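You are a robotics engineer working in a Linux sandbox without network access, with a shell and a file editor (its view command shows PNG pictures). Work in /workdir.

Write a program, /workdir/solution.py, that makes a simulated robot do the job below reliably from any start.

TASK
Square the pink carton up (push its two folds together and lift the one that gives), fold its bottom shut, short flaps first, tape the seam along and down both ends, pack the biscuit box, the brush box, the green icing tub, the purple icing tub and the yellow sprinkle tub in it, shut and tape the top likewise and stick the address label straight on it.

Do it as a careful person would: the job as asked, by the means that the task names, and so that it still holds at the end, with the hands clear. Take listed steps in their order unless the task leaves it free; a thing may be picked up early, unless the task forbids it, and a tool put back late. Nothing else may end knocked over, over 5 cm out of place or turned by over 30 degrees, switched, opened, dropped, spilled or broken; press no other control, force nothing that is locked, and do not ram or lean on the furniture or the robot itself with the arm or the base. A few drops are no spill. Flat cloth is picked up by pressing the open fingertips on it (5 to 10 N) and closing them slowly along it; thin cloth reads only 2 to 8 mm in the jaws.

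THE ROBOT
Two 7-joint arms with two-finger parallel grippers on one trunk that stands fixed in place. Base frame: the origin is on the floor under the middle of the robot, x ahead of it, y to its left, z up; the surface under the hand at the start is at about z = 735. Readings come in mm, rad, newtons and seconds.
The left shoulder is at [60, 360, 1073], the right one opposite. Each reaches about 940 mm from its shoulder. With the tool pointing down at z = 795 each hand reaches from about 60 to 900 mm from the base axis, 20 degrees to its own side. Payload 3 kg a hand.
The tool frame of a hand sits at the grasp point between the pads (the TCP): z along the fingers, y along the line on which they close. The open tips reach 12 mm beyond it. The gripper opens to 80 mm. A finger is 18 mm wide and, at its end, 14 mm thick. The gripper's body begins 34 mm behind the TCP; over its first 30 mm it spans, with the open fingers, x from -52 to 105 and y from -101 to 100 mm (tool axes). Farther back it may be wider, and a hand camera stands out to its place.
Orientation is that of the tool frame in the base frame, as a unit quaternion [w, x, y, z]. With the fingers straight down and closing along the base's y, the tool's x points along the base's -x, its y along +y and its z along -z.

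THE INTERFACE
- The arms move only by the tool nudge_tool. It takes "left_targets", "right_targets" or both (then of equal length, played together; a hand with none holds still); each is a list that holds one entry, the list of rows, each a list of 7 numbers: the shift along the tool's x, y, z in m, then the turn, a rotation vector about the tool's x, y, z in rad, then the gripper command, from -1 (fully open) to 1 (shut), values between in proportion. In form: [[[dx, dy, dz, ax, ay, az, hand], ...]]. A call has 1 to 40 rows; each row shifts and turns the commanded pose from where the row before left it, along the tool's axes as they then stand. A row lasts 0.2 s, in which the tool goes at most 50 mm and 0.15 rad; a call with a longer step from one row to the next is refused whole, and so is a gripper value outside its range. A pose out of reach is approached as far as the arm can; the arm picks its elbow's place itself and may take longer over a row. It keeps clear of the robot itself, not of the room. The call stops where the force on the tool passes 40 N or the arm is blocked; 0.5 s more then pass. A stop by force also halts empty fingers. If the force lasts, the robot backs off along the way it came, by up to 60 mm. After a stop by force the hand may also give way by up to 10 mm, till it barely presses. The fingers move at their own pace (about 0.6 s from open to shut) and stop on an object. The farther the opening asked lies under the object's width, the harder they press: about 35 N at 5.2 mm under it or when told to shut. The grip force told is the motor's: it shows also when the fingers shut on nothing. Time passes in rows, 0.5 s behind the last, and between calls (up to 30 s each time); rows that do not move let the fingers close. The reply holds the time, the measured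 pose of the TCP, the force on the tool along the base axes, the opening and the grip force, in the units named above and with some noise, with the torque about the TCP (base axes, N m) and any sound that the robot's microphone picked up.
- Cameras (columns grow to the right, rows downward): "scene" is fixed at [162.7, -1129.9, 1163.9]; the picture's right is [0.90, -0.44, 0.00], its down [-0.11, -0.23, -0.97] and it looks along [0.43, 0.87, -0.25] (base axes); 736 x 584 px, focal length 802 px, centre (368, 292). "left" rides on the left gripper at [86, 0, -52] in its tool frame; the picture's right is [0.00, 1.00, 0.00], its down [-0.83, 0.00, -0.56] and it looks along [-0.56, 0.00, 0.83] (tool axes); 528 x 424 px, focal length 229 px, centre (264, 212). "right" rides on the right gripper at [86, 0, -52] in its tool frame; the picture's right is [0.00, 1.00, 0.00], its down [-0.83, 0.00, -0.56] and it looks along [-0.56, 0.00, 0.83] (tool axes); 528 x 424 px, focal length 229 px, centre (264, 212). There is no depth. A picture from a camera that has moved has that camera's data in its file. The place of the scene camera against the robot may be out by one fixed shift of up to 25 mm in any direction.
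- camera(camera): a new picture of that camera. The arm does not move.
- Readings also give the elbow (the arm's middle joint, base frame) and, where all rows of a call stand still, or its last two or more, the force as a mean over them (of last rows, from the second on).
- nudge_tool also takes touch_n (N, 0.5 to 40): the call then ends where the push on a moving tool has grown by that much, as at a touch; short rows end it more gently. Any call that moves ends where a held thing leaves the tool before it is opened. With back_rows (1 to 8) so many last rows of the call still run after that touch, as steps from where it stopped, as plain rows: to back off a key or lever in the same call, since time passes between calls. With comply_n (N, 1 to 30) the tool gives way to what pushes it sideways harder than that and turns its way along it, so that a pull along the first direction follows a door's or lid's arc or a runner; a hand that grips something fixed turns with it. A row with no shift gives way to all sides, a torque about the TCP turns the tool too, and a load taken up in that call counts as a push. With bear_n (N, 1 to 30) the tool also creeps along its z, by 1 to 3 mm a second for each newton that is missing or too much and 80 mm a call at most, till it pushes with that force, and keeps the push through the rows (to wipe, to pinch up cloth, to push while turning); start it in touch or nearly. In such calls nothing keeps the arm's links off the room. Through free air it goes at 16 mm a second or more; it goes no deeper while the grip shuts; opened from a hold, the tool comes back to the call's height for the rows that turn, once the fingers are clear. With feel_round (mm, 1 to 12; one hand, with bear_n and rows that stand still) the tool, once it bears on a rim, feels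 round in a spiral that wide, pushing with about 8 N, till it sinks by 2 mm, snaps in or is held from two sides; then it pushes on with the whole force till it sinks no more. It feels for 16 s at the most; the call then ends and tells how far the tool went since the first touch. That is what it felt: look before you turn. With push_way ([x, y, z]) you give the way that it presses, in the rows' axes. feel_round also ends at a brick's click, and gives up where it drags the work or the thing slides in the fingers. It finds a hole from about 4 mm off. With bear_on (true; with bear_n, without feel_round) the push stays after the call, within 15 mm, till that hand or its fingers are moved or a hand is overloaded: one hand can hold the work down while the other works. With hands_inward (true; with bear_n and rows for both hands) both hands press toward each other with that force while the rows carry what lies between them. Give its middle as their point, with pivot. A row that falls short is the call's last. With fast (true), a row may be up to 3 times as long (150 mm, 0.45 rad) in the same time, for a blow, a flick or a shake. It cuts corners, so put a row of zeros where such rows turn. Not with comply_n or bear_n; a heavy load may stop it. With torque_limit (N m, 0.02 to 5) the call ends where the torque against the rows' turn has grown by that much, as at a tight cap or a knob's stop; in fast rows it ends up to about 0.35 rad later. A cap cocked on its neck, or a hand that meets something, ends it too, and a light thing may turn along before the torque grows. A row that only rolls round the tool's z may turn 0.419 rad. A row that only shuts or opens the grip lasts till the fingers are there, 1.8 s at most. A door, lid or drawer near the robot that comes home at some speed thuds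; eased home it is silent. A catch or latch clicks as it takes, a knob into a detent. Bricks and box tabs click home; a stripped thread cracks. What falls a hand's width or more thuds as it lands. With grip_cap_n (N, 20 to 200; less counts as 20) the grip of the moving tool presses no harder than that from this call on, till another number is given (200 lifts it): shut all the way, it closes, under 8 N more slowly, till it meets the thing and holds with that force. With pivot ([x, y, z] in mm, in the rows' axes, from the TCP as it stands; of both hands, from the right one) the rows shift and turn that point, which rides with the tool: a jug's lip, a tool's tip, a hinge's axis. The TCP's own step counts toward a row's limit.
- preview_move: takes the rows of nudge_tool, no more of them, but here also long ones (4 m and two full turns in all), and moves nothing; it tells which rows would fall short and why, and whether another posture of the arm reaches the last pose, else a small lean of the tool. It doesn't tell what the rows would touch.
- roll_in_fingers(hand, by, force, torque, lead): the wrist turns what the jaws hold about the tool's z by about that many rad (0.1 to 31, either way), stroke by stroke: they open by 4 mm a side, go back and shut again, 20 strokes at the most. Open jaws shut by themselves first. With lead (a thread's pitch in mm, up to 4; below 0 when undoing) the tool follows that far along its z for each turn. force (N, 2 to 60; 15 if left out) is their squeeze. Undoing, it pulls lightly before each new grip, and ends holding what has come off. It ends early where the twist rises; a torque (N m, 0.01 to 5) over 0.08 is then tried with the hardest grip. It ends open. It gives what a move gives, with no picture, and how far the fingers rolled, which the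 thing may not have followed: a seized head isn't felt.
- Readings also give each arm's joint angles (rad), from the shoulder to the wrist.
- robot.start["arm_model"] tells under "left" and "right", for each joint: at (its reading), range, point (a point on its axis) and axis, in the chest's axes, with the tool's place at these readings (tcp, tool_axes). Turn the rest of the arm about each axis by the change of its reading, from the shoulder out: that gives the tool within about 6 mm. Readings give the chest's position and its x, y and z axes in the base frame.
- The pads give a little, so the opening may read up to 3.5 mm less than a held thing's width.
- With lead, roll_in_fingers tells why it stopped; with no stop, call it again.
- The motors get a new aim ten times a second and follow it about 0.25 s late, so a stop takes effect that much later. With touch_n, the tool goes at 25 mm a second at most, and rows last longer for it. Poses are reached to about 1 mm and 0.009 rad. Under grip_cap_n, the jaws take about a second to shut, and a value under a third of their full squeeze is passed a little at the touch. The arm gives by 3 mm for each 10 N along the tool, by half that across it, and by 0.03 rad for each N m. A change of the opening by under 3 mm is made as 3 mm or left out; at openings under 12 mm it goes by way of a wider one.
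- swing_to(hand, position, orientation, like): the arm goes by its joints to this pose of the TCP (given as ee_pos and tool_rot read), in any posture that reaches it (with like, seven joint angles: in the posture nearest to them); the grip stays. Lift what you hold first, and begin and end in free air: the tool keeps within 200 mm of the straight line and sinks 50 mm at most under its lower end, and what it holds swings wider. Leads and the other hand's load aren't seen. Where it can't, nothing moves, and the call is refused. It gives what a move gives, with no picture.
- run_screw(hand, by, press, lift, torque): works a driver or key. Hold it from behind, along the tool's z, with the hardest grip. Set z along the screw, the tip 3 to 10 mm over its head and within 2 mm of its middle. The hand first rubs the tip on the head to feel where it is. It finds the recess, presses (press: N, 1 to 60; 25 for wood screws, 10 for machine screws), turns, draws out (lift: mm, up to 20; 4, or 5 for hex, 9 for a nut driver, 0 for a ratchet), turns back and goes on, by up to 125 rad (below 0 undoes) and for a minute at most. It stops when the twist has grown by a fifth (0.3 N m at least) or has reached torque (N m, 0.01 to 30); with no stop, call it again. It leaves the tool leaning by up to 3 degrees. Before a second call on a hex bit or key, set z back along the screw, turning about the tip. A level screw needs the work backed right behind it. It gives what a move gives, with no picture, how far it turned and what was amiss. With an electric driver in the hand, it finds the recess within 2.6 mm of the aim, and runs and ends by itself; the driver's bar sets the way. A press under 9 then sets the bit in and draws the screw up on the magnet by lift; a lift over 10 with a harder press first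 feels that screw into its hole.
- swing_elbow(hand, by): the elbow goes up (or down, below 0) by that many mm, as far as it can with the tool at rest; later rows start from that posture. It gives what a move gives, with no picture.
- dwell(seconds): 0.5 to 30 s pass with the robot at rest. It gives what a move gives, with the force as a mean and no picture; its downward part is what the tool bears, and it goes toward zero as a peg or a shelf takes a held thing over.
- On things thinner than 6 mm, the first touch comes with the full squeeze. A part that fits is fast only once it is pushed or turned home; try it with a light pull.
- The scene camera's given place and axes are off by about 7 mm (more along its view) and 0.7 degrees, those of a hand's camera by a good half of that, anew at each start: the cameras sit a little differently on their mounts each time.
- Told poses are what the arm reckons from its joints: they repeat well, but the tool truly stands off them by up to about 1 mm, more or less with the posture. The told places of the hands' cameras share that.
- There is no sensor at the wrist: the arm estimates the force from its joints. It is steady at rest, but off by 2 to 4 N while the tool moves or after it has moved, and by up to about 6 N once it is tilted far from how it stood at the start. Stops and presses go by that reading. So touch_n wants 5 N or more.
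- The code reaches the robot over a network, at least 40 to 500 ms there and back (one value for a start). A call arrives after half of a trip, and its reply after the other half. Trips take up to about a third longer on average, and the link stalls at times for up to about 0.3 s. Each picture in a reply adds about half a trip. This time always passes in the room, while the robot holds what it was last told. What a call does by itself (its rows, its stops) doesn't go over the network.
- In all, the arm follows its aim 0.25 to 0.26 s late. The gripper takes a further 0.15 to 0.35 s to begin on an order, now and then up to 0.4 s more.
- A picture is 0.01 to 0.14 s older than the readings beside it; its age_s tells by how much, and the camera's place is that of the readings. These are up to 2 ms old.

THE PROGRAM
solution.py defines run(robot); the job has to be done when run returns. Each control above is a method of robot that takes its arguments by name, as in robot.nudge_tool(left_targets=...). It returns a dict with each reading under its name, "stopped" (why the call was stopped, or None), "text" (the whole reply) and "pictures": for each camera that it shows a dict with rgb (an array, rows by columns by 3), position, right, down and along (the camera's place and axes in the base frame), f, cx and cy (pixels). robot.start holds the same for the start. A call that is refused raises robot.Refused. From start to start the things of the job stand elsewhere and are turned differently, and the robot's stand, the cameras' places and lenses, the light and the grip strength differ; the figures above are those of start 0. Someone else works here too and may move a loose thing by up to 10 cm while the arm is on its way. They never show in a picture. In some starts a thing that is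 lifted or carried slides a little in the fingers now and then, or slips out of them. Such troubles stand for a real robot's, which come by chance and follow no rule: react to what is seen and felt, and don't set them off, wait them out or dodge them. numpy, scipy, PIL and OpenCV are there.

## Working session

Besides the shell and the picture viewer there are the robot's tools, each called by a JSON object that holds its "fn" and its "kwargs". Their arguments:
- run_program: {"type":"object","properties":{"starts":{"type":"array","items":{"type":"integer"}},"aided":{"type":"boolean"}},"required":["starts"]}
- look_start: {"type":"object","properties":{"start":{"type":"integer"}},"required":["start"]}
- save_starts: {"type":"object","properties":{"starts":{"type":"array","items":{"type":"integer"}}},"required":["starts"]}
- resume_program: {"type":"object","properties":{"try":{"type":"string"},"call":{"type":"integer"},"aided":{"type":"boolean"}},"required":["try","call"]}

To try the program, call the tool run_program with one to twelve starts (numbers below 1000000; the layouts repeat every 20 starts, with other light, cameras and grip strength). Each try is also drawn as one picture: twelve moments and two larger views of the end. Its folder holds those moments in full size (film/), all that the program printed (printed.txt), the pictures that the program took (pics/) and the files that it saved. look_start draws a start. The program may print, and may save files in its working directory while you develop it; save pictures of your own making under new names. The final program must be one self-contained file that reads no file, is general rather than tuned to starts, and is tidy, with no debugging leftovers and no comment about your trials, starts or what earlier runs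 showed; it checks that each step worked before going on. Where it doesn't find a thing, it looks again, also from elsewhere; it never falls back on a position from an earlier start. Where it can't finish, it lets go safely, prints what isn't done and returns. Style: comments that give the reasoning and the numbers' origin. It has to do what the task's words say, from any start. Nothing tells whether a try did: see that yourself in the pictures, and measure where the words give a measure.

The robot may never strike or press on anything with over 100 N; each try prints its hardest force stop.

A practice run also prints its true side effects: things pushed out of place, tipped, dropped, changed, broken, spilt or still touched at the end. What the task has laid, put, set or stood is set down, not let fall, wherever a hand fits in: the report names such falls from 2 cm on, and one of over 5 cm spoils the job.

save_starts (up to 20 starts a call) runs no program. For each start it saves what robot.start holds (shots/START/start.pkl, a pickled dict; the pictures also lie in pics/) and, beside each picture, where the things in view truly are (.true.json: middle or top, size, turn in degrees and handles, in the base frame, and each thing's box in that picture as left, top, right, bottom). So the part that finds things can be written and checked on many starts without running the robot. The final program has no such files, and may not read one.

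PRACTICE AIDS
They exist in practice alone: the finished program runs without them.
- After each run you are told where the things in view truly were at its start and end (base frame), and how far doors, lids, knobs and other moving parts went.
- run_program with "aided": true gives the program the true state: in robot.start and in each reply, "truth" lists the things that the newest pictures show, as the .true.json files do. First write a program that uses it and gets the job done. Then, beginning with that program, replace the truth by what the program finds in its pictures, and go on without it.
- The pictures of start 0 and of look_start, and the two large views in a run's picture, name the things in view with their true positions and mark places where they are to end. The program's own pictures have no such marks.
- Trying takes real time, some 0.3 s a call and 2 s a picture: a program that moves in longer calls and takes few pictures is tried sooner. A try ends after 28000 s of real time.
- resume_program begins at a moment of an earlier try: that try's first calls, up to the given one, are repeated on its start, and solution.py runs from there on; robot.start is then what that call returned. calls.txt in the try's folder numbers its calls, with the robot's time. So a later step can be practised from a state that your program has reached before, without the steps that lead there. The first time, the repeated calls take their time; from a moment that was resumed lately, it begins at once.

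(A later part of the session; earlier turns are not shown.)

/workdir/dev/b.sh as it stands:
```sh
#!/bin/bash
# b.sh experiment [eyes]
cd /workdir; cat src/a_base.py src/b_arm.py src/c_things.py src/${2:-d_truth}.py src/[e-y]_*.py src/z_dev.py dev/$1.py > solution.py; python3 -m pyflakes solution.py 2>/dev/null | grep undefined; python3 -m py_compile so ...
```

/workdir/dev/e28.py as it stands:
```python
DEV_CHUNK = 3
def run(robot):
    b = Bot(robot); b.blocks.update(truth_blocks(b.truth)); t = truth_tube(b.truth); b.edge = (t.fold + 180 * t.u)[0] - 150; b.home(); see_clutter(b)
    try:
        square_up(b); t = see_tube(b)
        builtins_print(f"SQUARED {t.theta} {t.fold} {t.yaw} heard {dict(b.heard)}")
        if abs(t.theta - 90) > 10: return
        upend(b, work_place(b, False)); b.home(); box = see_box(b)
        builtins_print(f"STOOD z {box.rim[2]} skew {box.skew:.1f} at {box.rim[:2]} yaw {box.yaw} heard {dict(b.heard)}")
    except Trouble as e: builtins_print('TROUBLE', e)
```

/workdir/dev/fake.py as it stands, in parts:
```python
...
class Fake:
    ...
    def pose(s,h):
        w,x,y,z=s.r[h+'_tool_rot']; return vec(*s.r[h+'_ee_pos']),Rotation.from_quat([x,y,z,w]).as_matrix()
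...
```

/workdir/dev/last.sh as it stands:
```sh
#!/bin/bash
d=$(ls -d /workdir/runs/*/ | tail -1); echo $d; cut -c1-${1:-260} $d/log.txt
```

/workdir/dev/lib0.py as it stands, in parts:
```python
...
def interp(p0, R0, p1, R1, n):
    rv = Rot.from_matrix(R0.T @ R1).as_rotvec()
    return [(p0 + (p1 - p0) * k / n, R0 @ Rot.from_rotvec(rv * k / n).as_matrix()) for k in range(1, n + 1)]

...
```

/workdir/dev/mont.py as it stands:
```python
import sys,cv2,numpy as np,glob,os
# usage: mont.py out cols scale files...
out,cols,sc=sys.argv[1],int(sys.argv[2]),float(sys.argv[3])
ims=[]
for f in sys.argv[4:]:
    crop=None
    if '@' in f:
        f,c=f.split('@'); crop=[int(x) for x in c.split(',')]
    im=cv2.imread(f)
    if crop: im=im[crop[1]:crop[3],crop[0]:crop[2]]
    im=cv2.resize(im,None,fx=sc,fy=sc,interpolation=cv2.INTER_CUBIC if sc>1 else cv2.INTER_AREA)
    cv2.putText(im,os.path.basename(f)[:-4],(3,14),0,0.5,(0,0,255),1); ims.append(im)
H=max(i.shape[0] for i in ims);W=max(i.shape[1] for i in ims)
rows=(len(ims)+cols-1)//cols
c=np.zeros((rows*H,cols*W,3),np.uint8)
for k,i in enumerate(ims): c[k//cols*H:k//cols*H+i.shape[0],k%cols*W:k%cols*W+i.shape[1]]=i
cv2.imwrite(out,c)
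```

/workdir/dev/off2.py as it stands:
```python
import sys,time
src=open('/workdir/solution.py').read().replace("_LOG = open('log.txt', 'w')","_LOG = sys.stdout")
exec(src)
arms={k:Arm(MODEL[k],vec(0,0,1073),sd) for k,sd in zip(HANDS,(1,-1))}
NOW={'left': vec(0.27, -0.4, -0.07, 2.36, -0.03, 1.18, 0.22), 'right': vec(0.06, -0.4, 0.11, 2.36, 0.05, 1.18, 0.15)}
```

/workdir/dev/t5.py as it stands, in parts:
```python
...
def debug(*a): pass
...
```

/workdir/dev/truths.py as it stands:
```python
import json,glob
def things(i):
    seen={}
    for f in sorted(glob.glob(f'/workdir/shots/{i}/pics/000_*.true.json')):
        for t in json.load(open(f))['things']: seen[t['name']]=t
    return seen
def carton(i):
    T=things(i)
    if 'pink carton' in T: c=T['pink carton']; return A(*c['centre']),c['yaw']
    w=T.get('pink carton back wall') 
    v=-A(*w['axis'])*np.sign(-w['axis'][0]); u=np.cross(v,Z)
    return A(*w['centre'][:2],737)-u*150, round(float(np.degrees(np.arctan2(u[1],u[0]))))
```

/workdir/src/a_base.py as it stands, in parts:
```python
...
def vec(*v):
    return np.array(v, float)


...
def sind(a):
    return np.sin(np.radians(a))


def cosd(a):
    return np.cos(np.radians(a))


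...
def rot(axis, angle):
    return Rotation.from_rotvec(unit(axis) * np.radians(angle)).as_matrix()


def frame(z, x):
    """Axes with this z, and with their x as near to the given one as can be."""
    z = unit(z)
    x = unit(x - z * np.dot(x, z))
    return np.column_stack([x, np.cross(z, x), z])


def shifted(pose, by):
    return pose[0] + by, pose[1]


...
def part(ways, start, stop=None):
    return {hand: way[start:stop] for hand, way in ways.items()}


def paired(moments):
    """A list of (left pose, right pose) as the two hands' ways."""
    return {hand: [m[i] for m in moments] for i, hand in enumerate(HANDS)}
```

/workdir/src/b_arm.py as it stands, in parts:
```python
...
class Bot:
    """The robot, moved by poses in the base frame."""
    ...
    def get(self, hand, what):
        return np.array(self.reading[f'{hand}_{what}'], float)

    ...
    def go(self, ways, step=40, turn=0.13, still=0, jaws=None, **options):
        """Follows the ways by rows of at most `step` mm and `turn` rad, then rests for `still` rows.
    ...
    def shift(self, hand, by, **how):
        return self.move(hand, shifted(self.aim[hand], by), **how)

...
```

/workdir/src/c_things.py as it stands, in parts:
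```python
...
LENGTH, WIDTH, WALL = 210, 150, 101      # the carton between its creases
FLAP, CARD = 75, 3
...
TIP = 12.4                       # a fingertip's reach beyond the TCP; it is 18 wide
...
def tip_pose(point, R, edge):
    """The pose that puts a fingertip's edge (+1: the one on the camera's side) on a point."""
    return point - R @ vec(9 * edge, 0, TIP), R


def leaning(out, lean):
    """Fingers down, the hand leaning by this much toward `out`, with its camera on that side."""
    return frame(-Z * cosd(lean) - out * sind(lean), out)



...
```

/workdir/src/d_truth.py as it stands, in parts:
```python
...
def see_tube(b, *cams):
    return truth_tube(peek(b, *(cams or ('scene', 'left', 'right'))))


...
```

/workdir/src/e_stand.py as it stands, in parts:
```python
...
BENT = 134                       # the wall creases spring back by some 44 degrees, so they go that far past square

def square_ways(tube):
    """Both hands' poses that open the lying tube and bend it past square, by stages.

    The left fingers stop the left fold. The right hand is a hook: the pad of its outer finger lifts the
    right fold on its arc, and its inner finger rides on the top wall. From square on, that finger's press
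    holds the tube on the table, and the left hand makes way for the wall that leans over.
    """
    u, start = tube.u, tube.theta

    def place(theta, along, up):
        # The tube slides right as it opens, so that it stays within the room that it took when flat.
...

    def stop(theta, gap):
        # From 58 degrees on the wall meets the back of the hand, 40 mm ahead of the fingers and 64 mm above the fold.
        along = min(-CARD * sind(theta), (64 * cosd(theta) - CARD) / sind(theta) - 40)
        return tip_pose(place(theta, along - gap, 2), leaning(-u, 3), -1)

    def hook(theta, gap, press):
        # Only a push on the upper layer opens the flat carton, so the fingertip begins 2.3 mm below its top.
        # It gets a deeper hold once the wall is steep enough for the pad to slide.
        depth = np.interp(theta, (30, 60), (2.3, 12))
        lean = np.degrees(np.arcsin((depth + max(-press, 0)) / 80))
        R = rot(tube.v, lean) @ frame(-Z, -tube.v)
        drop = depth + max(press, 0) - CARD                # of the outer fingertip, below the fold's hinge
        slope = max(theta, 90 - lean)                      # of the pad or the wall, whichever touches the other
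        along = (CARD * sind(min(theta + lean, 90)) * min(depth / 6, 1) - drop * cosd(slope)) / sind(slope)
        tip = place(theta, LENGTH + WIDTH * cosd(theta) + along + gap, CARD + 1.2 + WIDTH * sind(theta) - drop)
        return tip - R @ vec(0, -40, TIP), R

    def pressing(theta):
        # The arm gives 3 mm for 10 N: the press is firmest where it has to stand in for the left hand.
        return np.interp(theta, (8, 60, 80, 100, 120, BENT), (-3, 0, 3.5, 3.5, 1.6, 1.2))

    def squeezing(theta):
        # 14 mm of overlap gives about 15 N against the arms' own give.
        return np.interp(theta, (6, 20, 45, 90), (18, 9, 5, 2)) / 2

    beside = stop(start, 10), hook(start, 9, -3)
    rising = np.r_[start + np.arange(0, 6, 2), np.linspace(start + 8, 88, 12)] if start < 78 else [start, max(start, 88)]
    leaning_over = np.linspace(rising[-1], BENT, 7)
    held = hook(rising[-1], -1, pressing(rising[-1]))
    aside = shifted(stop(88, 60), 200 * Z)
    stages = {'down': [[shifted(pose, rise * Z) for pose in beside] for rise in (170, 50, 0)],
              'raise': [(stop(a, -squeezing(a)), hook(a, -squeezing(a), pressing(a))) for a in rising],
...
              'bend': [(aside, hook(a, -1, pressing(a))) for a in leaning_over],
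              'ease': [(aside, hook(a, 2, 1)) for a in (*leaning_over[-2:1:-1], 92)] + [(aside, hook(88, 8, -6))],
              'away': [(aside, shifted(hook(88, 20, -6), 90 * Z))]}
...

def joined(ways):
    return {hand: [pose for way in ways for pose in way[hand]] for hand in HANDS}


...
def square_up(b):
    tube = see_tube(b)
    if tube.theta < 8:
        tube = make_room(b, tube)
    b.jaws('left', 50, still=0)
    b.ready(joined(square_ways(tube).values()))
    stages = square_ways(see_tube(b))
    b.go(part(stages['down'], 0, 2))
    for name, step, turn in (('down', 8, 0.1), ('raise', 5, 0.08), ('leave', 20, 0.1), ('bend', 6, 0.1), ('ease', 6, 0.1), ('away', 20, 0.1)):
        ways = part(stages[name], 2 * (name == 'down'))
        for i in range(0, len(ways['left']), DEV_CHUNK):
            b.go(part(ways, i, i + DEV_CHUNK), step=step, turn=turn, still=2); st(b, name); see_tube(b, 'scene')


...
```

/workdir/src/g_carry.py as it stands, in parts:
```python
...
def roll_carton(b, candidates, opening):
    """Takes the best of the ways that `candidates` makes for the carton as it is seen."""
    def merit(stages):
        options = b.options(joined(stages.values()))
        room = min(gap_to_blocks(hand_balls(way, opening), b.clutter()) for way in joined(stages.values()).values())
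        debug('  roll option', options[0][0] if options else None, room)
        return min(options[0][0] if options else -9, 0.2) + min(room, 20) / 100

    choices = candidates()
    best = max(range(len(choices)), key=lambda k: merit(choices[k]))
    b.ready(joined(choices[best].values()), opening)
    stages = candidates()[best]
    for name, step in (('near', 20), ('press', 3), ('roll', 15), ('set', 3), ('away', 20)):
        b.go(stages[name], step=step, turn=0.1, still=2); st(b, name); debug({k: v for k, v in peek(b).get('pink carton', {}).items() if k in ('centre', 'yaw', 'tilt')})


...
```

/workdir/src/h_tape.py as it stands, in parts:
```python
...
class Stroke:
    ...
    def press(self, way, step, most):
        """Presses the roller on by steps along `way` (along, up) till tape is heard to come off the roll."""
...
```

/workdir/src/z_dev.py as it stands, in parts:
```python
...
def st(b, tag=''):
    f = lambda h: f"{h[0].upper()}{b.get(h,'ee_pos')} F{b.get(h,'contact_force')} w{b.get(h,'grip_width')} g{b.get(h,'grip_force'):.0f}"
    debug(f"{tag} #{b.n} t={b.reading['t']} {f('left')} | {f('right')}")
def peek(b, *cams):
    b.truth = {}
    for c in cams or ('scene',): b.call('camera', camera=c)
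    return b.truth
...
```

```bash
cd /workdir; dev/last.sh 200 | sed -E 's/ g[0-9]+//g' | tail -n +10
```

```text
down #16 t=17.7 L[560.9 101.5 750. ] F[-1.8 -0.3  0.8] w50.0 | R[ 463.9 -236.2  759.9] F[0.5 0.6 1.7] w80.0
     tube [554.9  81.9 735. ] -106.0 theta 2.0 z 737.0 tilt 0 back [485.0, -163.0, 746.0]
raise #18 t=20.9 L[558.4  90.2 750.3] F[ 3.7 17.7  3.4] w50.0 | R[ 466.5 -224.9  769.6] F[ -3.2 -15.    1.3] w80.0
     tube [554.9  81.9 735. ] -106.0 theta 5.8 z 737.0 tilt 0 back [485.0, -162.0, 756.0]
raise #20 t=24.8 L[555.9  82.1 750.4] F[ 3.2 12.3  3.5] w50.0 | R[ 466.6 -226.4  815.1] F[-3.1 -8.6  1. ] w80.0
     tube [551.9  72.9 735. ] -106.0 theta 14.6 z 744.0 tilt 4 back [484.0, -164.0, 795.0]
raise #22 t=28.4 L[547.6  53.8 749.7] F[1.2 6.6 0.2] w50.0 | R[ 466.8 -225.8  858.4] F[-1.1 -3.4  3.4] w80.0
     tube [543.9  43.9 735. ] -106.0 theta 43.2 z 737.0 tilt 0 back [485.0, -162.0, 843.0]
raise #24 t=31.5 L[542.3  31.7 751.8] F[ 2.1 11.2  3.7] w50.0 | R[ 468.1 -220.7  884.2] F[-1.5 -7.7 -0.2] w80.0
     tube [536.9  18.9 735. ] -106.0 theta 58.7 z 737.0 tilt 0 back [487.0, -157.0, 869.0]
raise #26 t=35.6 L[549.7  55.9 753.6] F[3.5 8.  8.6] w50.0 | R[ 482.6 -170.8  902.6] F[-4.5 -8.7 21.4] w80.0
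     tube [536.9  18.9 735. ] -106.0 theta 79.9 z 737.0 tilt 0 back [501.0, -107.0, 888.0]
leave #28 t=39.7 L[563.  111.  950.3] F[0.  0.1 0.7] w50.0 | R[ 483.7 -168.6  901.9] F[-2.3 -3.4 18.7] w80.0
     tube [538.9  25.9 735. ] -106.0 theta 78.0 z 737.0 tilt 0 back [502.0, -105.0, 887.0]
bend #30 t=43.2 L[562.9 111.1 950.3] F[ 0.1 -0.1  0.5] w50.0 | R[ 494.2 -132.6  904.7] F[-4.4  1.1 28.3] w79.5
     tube [538.9  25.9 735. ] -106.0 theta 92.4 z 737.0 tilt 0 back [512.0, -68.0, 890.0]
   >> stopped in row 8 (right hand): the force on the tool passed its limit at 40 N (the readings are from after the stop); the commanded pose is now the measured one
```

```bash
cd /workdir; ls runs/062_start13/film; python3 dev/mont.py v/m.png 3 0.8 $(ls runs/062_start13/film/*.png | tail -6); tail -4 runs/062_start13/calls.txt | cut -c1-300
```

```text
00_0s.png
01_3s.png
02_10s.png
03_12s.png
04_18s.png
05_18s.png
06_25s.png
07_29s.png
08_32s.png
09_36s.png
10_43s.png
11_46s.png
29 40.0 s camera
30 43.2 s nudge_tool
31 43.5 s camera
32 45.8 s nudge_tool
```

View /workdir/v/m.png

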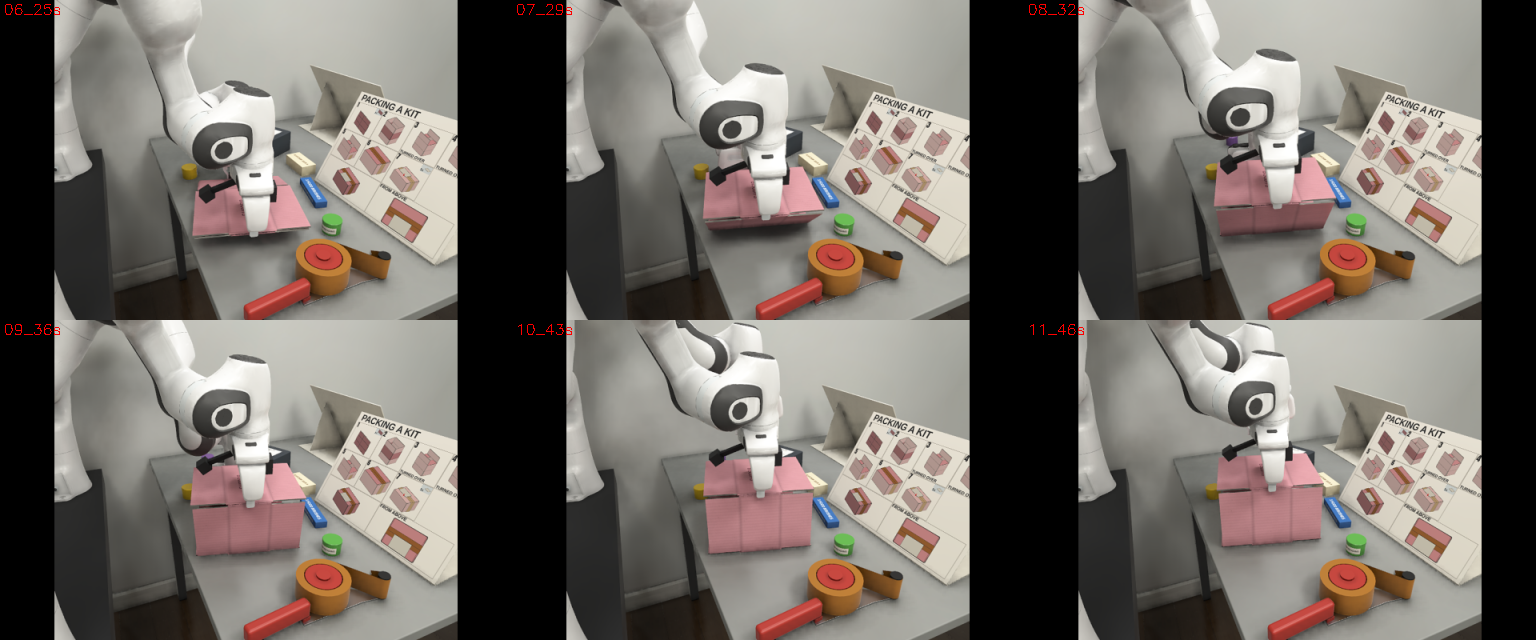

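```bash
cd /workdir; cat > dev/e29.py <<'EOF'
def run(robot):
    b = Bot(robot); t = see_tube(b, 'scene'); u = t.u
    def rep(tag):
        t = see_tube(b, 'scene'); p, R = b.pose('right'); F = b.get('right', 'contact_force')
        C = t.fold + (210 + 150 * cosd(t.theta)) * u + (3.5 + 150 * sind(t.theta)) * Z
        Po, Pi = (p + R @ vec(0, y, TIP) - C for y in (-40, 40))
        debug(tag, 'Po', vec(Po @ u, Po[2]), 'Pi', vec(Pi @ u, Pi[2]), 'F', vec(F @ u, F @ t.v, F[2]), 'tq %.2f' % (b.get('right', 'torque') @ t.v), 'a', round((t.fold - t0.fold) @ u, 1))
    t0 = t; b.shift('right', 0 * Z, still=3); rep('0'); peek(b, 'right')
    for i in range(14):
        th = see_tube(b, 'scene').theta
        b.shift('right', -7 * (u * sind(th + 1.3) - Z * cosd(th + 1.3)), step=4, still=3); rep(str(i))
    peek(b, 'right')
EOF
dev/b.sh e29
```

```text
(no output)
```

{"fn": "resume_program", "kwargs": {"try": "runs/062_start13", "call": 28, "aided": true}}

```text
start 13: the program ran to its end; ended at 80 s after 47 calls; force stops 0; side effects: parcel right is still touched; parcel back is still touched; picture: runs/063_start13/film.png
truly, at the start (base frame, mm): pink carton middle [526.0, -19.0, 737.0], turned -106.0 degrees; biscuit box middle [769.0, 68.0, 752.0], turned 90.0 degrees; pink carton inside top [483.0, -6.0, 813.0], turned -106.0 degrees; brush box middle [716.0, -93.0, 745.0], turned -103.0 degrees; green icing tub middle [666.0, -256.0, 753.0], turned -68.0 degrees; purple icing tub middle [544.0, 392.0, 753.0], turned -146.0 degrees; yellow sprinkle tub middle [416.0, 156.0, 753.0], turned 120.0 degrees; address label middle [711.0, 234.0, 810.0], turned -64.0 degrees; pink carton back top flap middle [570.0, -187.0, 746.0], turned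 to 0.0 degrees (shut 90.0, open 0.0); pink carton right top flap middle [558.0, -215.0, 739.0], turned to -0.0 degrees (shut 90.0, open 0.0); pink carton back wall middle [485.0, -163.0, 746.0], turned to 178.0 degrees (shut 90.0, open 0.0); pink carton right wall middle [477.0, -192.0, 739.0], turned to 2.0 degrees (shut 90.0, open 0.0); pink carton front top flap middle [611.0, -43.0, 737.0], turned to 0.0 degrees (shut 90.0, open 0.0); pink carton left top flap middle [616.0, -13.0, 743.0], turned to 0.0 degrees (shut 90.0, open 0.0); label feeder middle [734.0, 245.0, 772.0], turned -64.0 degrees; pink carton left wall middle [534.0, 10.0, 743.0], turned to 2.0 degrees (shut 90.0, open 0.0)
truly, at the end (base frame, mm): pink carton middle [510.0, -75.0, 737.0], turned -106.0 degrees; biscuit box middle [769.0, 68.0, 752.0], turned 90.0 degrees; brush box middle [716.0, -93.0, 745.0], turned -103.0 degrees; green icing tub middle [666.0, -256.0, 753.0], turned -68.0 degrees; purple icing tub middle [544.0, 392.0, 753.0], turned -146.0 degrees; yellow sprinkle tub middle [416.0, 156.0, 753.0], turned 120.0 degrees; address label middle [711.0, 234.0, 810.0], turned -64.0 degrees; pink carton back wall middle [528.0, -9.0, 874.0], turned to 62.8 degrees (shut 90.0, open 0.0); pink carton right wall middle [491.0, -144.0, 806.0], turned to 117.2 degrees (shut 90.0, open 0.0); pink carton back top flap middle [614.0, -32.0, 874.0], turned to 0.1 degrees (shut 90.0, open 0.0); pink carton back bottom flap middle [443.0, 15.0, 874.0], turned to 0.1 degrees (shut 90.0, open 0.0); pink carton right top flap middle [573.0, -167.0, 806.0], turned to -0.0 degrees (shut 90.0, open 0.0); pink carton right bottom flap middle [409.0, -122.0, 806.0], turned to -0.0 degrees (shut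 90.0, open 0.0); pink carton left wall middle [548.0, 61.0, 805.0], turned to 117.2 degrees (shut 90.0, open 0.0); pink carton left top flap middle [630.0, 38.0, 805.0], turned to 0.0 degrees (shut 90.0, open 0.0); pink carton left bottom flap middle [466.0, 84.0, 804.0], turned to 0.0 degrees (shut 90.0, open 0.0)
truly, parts that move: pink carton back top flap turns from 90 (shut) to 0 (open) degrees: 0 at the start, 0 to 0.1 on the way, 0.1 at the end; pink carton right top flap turns from 90 (shut) to 0 (open) degrees: -0 at the start, -0 to -0 on the way, -0 at the end; pink carton back wall turns from 90 (shut) to 0 (open) degrees: 178 at the start, 62.8 to 178 on the way, 62.8 at the end; pink carton right wall turns from 90 (shut) to 0 (open) degrees: 2 at the start, 2 to 117.2 on the way, 117.2 at the end; pink carton front top flap turns from 90 (shut) to 0 (open) degrees: 0 at the start, 0 to 0 on the way, 0 at the end; pink carton left top flap turns from 90 (shut) to 0 (open) degrees: 0 at the start, 0 to 0 on the way, 0 at the end; pink carton left wall turns from 90 (shut) to 0 (open) degrees: 2 at the start, 2 to 117.2 on the way, 117.2 at the end; pink carton back bottom flap turns from 90 (shut) to 0 (open) degrees: 0 at the start, 0 to 0.1 on the way, 0.1 at the end
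```

```bash
cd /workdir; dev/last.sh 200 | awk '/tube/{th=$7; for(i=1;i<=NF;i++) if($i=="theta") th=$(i+1); next} {print th, $0}'
```

```text
 /workdir/runs/063_start13/
77.8 0 Po [-0.4 -0.7] Pi [-79.7   9.5] F [ 4.  -0.9 18.7] tq -1.02 a -1.0
80.4 0 Po [-0.4 -0.5] Pi [-79.8   9.9] F [ 3.7 -0.1 16.8] tq -0.83 a -1.0
83.2 1 Po [-0.6 -0.5] Pi [-79.9   9.9] F [ 3.5 -0.9 16.1] tq -0.90 a -1.0
85.8 2 Po [-0.9 -0.6] Pi [-80.2  10. ] F [ 2.8  0.2 14.7] tq -0.82 a -1.0
88.5 3 Po [-0.8 -0.7] Pi [-80.1   9.6] F [ 2.1  0.9 16. ] tq -0.75 a -1.0
91.6 4 Po [-0.8 -0.4] Pi [-80.1  10.1] F [ 1.9 -0.4 15.5] tq -0.72 a -1.0
94.2 5 Po [-0.8 -0.3] Pi [-80.1  10.3] F [-0.4 -0.1 15.2] tq -0.82 a -1.0
97.0 6 Po [-0.7 -0.1] Pi [-79.9  10.6] F [-0.6  2.  14.5] tq -0.73 a -1.0
99.9 7 Po [-0.3  0.1] Pi [-79.6  11. ] F [-1.4  1.6 13.4] tq -0.69 a -1.0
102.6 8 Po [-0.6  0.4] Pi [-79.9  11.2] F [-2.8 -0.3 14.3] tq -0.84 a -1.0
105.7 9 Po [-0.3  0.6] Pi [-79.5  11.6] F [-4.  -0.9 12.6] tq -0.77 a -1.0
108.4 10 Po [-0.1  0.7] Pi [-79.4  11.7] F [-4.2  0.4 13.3] tq -0.72 a -1.0
111.3 11 Po [-0.4  0.9] Pi [-79.6  12.1] F [-3.8  0.4 12.6] tq -0.68 a -1.0
114.1 12 Po [0.2 1. ] Pi [-79.   12.2] F [-3.9  0.3 12.2] tq -0.56 a -1.0
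117.2 13 Po [-0.4  1.2] Pi [-79.6  12.4] F [-5.2 -0.3 12.5] tq -0.52 a 0.0
```

```bash
cd /workdir; python3 - <<'EOF'
s=open('src/e_stand.py').read()
a=s.index('def square_ways('); e=s.index('def joined')
s=s[:a]+'''def square_ways(tube):
    """Both hands' poses that open the lying tube and bend it past square, by stages.

    The left fingers stop the left fold. The pad of the right hand's outer finger sits in the right fold and
    leads it on its arc. From square on, its press holds the tube on the table, and the left hand makes way.
    """
    u, start = tube.u, tube.theta
    hand = rot(tube.v, 4) @ frame(-Z, -tube.v)             # 4 degrees keep the inner finger just off the top wall

    def place(theta, along, up):
        # The tube slides right as it opens, so that it stays within the room that it took when flat.
        return tube.fold + (along + min(140 * (cosd(start) - cosd(theta)), 80 * cosd(start))) * u + up * Z

    def stop(theta, gap):
        # From 58 degrees on the wall meets the back of the hand, 38 mm ahead of the fingers and 64 mm above the fold.
        along = min(-CARD * sind(theta), (64 * cosd(theta) - CARD) / sind(theta) - 38)
        return tip_pose(place(theta, along - gap, 2), leaning(-u, 3), -1)

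    def lead(theta, gap, press):
        # Only a push on the upper layer opens the flat carton, so the fingertip begins 1.5 mm above the hinge.
        up = CARD + 0.5 + WIDTH * sind(theta) + np.interp(theta, (20, 45), (1.5, 0)) - press
        return place(theta, LENGTH + WIDTH * cosd(theta) + gap, up) - hand @ vec(0, -40, TIP), hand

    def squeezed(theta):
        # The arms give about 1 mm for each newton of squeeze between them, and 1 mm for 3 N of press.
        overlap = np.interp(theta, (6, 25, 45), (9, 7, 4))
        return stop(theta, -overlap), lead(theta, -overlap, np.interp(theta, (45, 80), (0, 3.5)))

    rising = np.r_[start + np.arange(0, 6, 2), np.linspace(start + 8, 87, 12)] if start < 78 else [start, max(start, 87)]
    over = np.linspace(rising[-1], BENT, 7)
    held, aside = lead(rising[-1], -1, 3.5), shifted(stop(87, 60), 200 * Z)
    stages = {'down': [[shifted(pose, rise * Z) for pose in (stop(start, 10), lead(start, 9, 0))] for rise in (170, 50, 0)],
              'raise': [squeezed(a) for a in rising],
              'leave': [(shifted(stop(rising[-1], 12), 60 * Z), held), (aside, held)],
              'bend': [(aside, lead(a, -1, np.interp(a, (105, BENT), (3.5, 1.5)))) for a in over],
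              'ease': [(aside, lead(a, 0, 1.5)) for a in (*over[-2:0:-1], 91)],
              'away': [(aside, lead(91, 0, -8)), (aside, lead(91, 10, -90))]}
    return {name: paired(moments) for name, moments in stages.items()}


'''+s[e:]
open('src/e_stand.py','w').write(s)
EOF
dev/b.sh e28; python3 dev/fake.py 13
```

```text
SQUARED 2.0 [554.9  81.9 735. ] -106.0 heard {}
calls 44 sim 62 cpu 1
```

{"fn": "run_program", "kwargs": {"starts": [9], "aided": true}}

```text
start 9: the program ran to its end; ended at 116 s after 66 calls; force stops 0; side effects: none; picture: runs/064_start9/film.png
truly, at the start (base frame, mm): pink carton middle [492.0, -9.0, 737.0], turned -101.0 degrees; biscuit box middle [481.0, 167.0, 752.0], turned 172.0 degrees; pink carton inside top [448.0, -1.0, 813.0], turned -101.0 degrees; brush box middle [648.0, -118.0, 745.0], turned -92.0 degrees; green icing tub middle [659.0, -236.0, 753.0], turned -72.0 degrees; purple icing tub middle [345.0, 348.0, 753.0], turned 124.0 degrees; yellow sprinkle tub middle [465.0, 302.0, 753.0], turned -63.0 degrees; address label middle [590.0, 284.0, 810.0], turned -53.0 degrees; pink carton back top flap middle [550.0, -174.0, 746.0], turned to 0.0 degrees (shut 90.0, open 0.0); carton leaflet middle [839.0, -273.0, 868.0], turned -100.0 degrees; label feeder middle [611.0, 299.0, 772.0], turned -53.0 degrees; pink carton right top flap middle [541.0, -202.0, 739.0], turned to -0.0 degrees (shut 90.0, open 0.0); pink carton front top flap middle [579.0, -26.0, 737.0], turned to 0.0 degrees (shut 90.0, open 0.0); pink carton left top flap middle [581.0, 4.0, 743.0], turned to 0.0 degrees (shut 90.0, open 0.0); pink carton back wall middle [463.0, -157.0, 746.0], turned to 178.0 degrees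 (shut 90.0, open 0.0); pink carton right wall middle [457.0, -186.0, 739.0], turned to 2.0 degrees (shut 90.0, open 0.0)
truly, at the end (base frame, mm): pink carton middle [364.0, -84.0, 861.0], turned -90.0 degrees; pink carton inside top [441.0, -84.0, 906.0], turned -90.0 degrees; brush box middle [648.0, -118.0, 745.0], turned -92.0 degrees; green icing tub middle [659.0, -236.0, 753.0], turned -72.0 degrees; purple icing tub middle [345.0, 348.0, 753.0], turned 124.0 degrees; yellow sprinkle tub middle [465.0, 302.0, 753.0], turned -63.0 degrees; pink carton right bottom flap middle [441.0, -192.0, 946.0], turned to -0.0 degrees (shut 90.0, open 0.0); pink carton back bottom flap middle [518.0, -85.0, 950.0], turned to 0.0 degrees (shut 90.0, open 0.0); pink carton right wall middle [441.0, -192.0, 861.0], turned to 89.4 degrees (shut 90.0, open 0.0); pink carton front bottom flap middle [364.0, -84.0, 950.0], turned to 0.1 degrees (shut 90.0, open 0.0); pink carton left bottom flap middle [440.0, 22.0, 946.0], turned to 0.0 degrees (shut 90.0, open 0.0); pink carton back wall middle [518.0, -85.0, 861.0], turned to 90.6 degrees (shut 90.0, open 0.0); pink carton right top flap middle [441.0, -192.0, 777.0], turned to -0.0 degrees (shut 90.0, open 0.0); red tape gun middle [489.0, -399.0, 764.0], turned 10.0 degrees; label feeder middle [611.0, 299.0, 772.0], turned -53.0 degrees; pink carton left wall middle [440.0, 22.0, 861.0], turned to 89.4 degrees (shut 90.0, open 0.0)
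truly, parts that move: pink carton back top flap turns from 90 (shut) to 0 (open) degrees: 0 at the start, -0.3 to 0 on the way, -0.3 at the end; pink carton right top flap turns from 90 (shut) to 0 (open) degrees: -0 at the start, -0 to -0 on the way, -0 at the end; pink carton front top flap turns from 90 (shut) to 0 (open) degrees: 0 at the start, 0 to 1.3 on the way, 1.3 at the end; pink carton left top flap turns from 90 (shut) to 0 (open) degrees: 0 at the start, 0 to 0 on the way, 0 at the end; pink carton back wall turns from 90 (shut) to 0 (open) degrees: 178 at the start, 45 to 178 on the way, 90.6 at the end; pink carton right wall turns from 90 (shut) to 0 (open) degrees: 2 at the start, 2 to 135 on the way, 89.4 at the end; pink carton left wall turns from 90 (shut) to 0 (open) degrees: 2 at the start, 2 to 135 on the way, 89.4 at the end; pink carton right bottom flap turns from 90 (shut) to 0 (open) degrees: -0 at the start, -0 to -0 on the way, -0 at the end
SQUARED 85.5 [494.   11.1 735. ] -101.0 heard {}
STOOD z 911.5 skew -0.6 at [440.5 -84.8] yaw 90.0 heard {}
```

```bash
cd /workdir; dev/last.sh 200 | sed -E 's/ g[0-9]+//g' | tail -n +9 | sed -E 's/ back .*//' 
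```

```text
     tube [512.   94.1 735. ] -101.0 theta 2.0 z 737.0 tilt 0
down #16 t=21.0 L[516.4 113.8 749.4] F[-0.9  1.9 -0.1] w50.0 | R[ 449.3 -230.1  760.2] F[-0.1 -1.1  0.2] w80.0
     tube [512.   94.1 735. ] -101.0 theta 2.0 z 737.0 tilt 0
raise #18 t=24.5 L[515.  103.  749.6] F[ 3.4 23.5  1.8] w50.0 | R[ 451.6 -219.3  769.8] F[ -3.1 -21.    0.8] w80.2
     tube [512.   94.1 735. ] -101.0 theta 5.7 z 737.0 tilt 0
raise #20 t=28.6 L[512.7  92.6 749.3] F[ 2.6 16.7  0.5] w50.0 | R[ 452.3 -218.1  816.7] F[ -2.6 -15.4   3.2] w80.2
     tube [510.   83.1 735. ] -101.0 theta 24.4 z 737.0 tilt 0
raise #22 t=32.5 L[506.5  65.9 749. ] F[ 2.   9.4 -1. ] w50.0 | R[ 451.9 -216.3  860.9] F[-3.  -5.5  3.9] w80.0
     tube [504.   55.1 735. ] -101.0 theta 45.0 z 737.0 tilt 0
raise #24 t=36.1 L[504.3  38.8 753.4] F[-0.3 16.4  8.2] w50.0 | R[ 451.9 -211.5  887.8] F[ -2.9 -13.3  -0.5] w80.0
     tube [500.8  22.7 735. ] -102.0 theta 62.3 z 737.0 tilt 0
raise #26 t=40.5 L[510.   63.4 755.2] F[ 1.  17.5 11.6] w50.0 | R[ 463.1 -159.   902.5] F[ -3.  -11.1   7.6] w80.0
     tube [500.8  21.7 735. ] -102.0 theta 84.5 z 737.0 tilt 0
leave #28 t=44.9 L[517.3 121.8 949.4] F[-0.3  2.2 -2. ] w50.0 | R[ 463.4 -158.3  903.4] F[ 0.7 -1.9  5.5] w80.0
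     tube [496.   15.1 735. ] -101.0 theta 87.6 z 737.0 tilt 0
bend #30 t=48.6 L[517.3 121.8 949.3] F[-0.3  2.3 -2. ] w50.0 | R[ 471.  -117.9  900.2] F[ 0.8 -0.4  6. ] w79.9
     tube [496.   15.1 735. ] -101.0 theta 103.4 z 737.0 tilt 0
bend #32 t=52.9 L[517.4 121.8 949.3] F[-0.3  2.2 -1.9] w50.0 | R[481.1 -63.2 875.4] F[-0.4  1.   3.9] w79.8
     tube [496.   15.1 735. ] -101.0 theta 127.2 z 737.0 tilt 0
bend #34 t=55.6 L[517.3 121.8 949.3] F[-0.3  2.2 -2. ] w50.0 | R[484.  -49.4 862.2] F[-0.9 -1.3  3.7] w80.0
     tube [496.   14.1 735. ] -101.0 theta 135.0 z 737.0 tilt 0
ease #36 t=59.9 L[517.4 121.8 949.3] F[-0.3  2.1 -1.9] w50.0 | R[ 473.6 -100.   893.6] F[0.8 0.1 1. ] w79.9
     tube [494.   11.1 735. ] -101.0 theta 112.7 z 737.0 tilt 0
ease #38 t=63.8 L[517.3 121.7 949.3] F[-0.5  2.2 -2. ] w50.0 | R[ 464.3 -149.7  903.5] F[-2.2  0.2  3.4] w80.0
     tube [494.   11.1 735. ] -101.0 theta 92.9 z 737.0 tilt 0
away #40 t=67.0 L[517.4 121.7 949.3] F[-0.5  2.2 -1.9] w50.0 | R[ 462.  -158.5  994. ] F[ 0.5  1.  -0.9] w80.0
     tube [494.   11.1 735. ] -101.0 theta 85.5 z 737.0 tilt 0
     tube [494.   11.1 735. ] -101.0 theta 85.5 z 737.0 tilt 0
work place [440.  -85.  911.5] -3.3402952143433255
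     tube [494.   11.1 735. ] -101.0 theta 85.5 z 737.0 tilt 0
  roll option 0.25635822671442154 -5.837996506459831
  roll option 0.12445293417603409 -3.2134650987619438
  roll option 0.12727536050647048 5.384151927334701
  roll option 0.3206059318436898 2.70569890299727
  roll option 0.23200449200276152 11.304514939092194
ready left 0.23 [0.07, -0.03, 0.21, 2.37, 1.31, 1.22, -2.27]
ready right 0.23 [-0.12, -0.45, -0.07, 2.79, 1.22, 1.25, -2.28]
     tube [494.   11.1 735. ] -101.0 theta 85.5 z 737.0 tilt 0
near #54 t=87.7 L[478.   36.4 851.3] F[-0.9 -1.9  0.5] w20.0 | R[ 427.5 -229.3  851.2] F[-1.3 -2.7  2.8] w19.7
{'centre': [474.0, -92.0, 737.0], 'yaw': -101.0, 'tilt': 0}
press #56 t=92.0 L[476.3  23.4 865.5] F[ 1.7  8.4 -2.5] w20.0 | R[ 430.6 -215.9  865.8] F[ -3.9 -13.1   0.9] w19.8
{'centre': [475.0, -91.0, 751.0], 'yaw': -101.0, 'tilt': 0}
roll #58 t=100.4 L[477.6  35.8 892.8] F[-2.   9.7  1.1] w20.0 | R[ 478.8 -206.1  893.2] F[ -1.5 -12.2   1. ] w19.7
{'centre': [365.0, -85.0, 870.0], 'yaw': -90.0, 'tilt': 89}
set #60 t=104.5 L[476.3  49.  881.9] F[-2.6 -2.  -0.9] w20.0 | R[ 477.7 -218.6  881.4] F[-2.4 -0.4  1.2] w19.7
{'centre': [364.0, -84.0, 861.0], 'yaw': -90.0, 'tilt': 90}
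away #62 t=108.7 L[ 476.8   84.7 1092. ] F[-2.3 -3.4  2.1] w20.0 | R[ 477.  -256.  1091.6] F[-1.8 -1.5  0. ] w19.7
{'centre': [364.0, -84.0, 861.0], 'yaw': -90.0, 'tilt': 90}
ready left 0.71 [-0.01, -0.42, 0.13, 2.33, 0.06, 1.24, 0.09]
ready right 0.71 [0.02, -0.42, 0.11, 2.33, 0.05, 1.24, 0.1]
box [440.5 -84.8 911.5] 90.0 tilt 90 z 861.0 bbf=0.0 bw=90.6 fbf=0.1 lbf=0.0 rbf=-0.0 rtf=-0.0 rw=89.4
```

```bash
cd /workdir; python3 - <<'EOF'
s=open('src/e_stand.py').read()
a=s.index('    b.go(part(stages[\'down\'], 0, 2))')
s=s[:a]+'''    b.go(part(stages['down'], 0, 2))
    b.go(part(stages['down'], 2), step=10)
    for name, step in (('raise', 6), ('leave', 30), ('bend', 8), ('ease', 10), ('away', 30)):
        b.go(stages[name], step=step, still=1); st(b, name)
'''
open('src/e_stand.py','w').write(s)
s=open('src/g_carry.py').read()
s=s.replace("b.go(stages[name], step=step, turn=0.1, still=2); st(b, name); debug({k: v for k, v in peek(b).get('pink carton', {}).items() if k in ('centre', 'yaw', 'tilt')})","b.go(stages[name], step=step, turn=0.12); st(b, name)")
s=s.replace("(('near', 20), ('press', 3), ('roll', 15), ('set', 3), ('away', 20))","(('near', 30), ('press', 5), ('roll', 25), ('set', 4), ('away', 35))")
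open('src/g_carry.py','w').write(s)
EOF
sed -i '/^DEV_CHUNK/d' dev/e28.py; dev/b.sh e28; python3 dev/fake.py 14
```

```text
SQUARED 2.0 [415. 120. 735.] -90.0 heard {}
calls 25 sim 44 cpu 0
```

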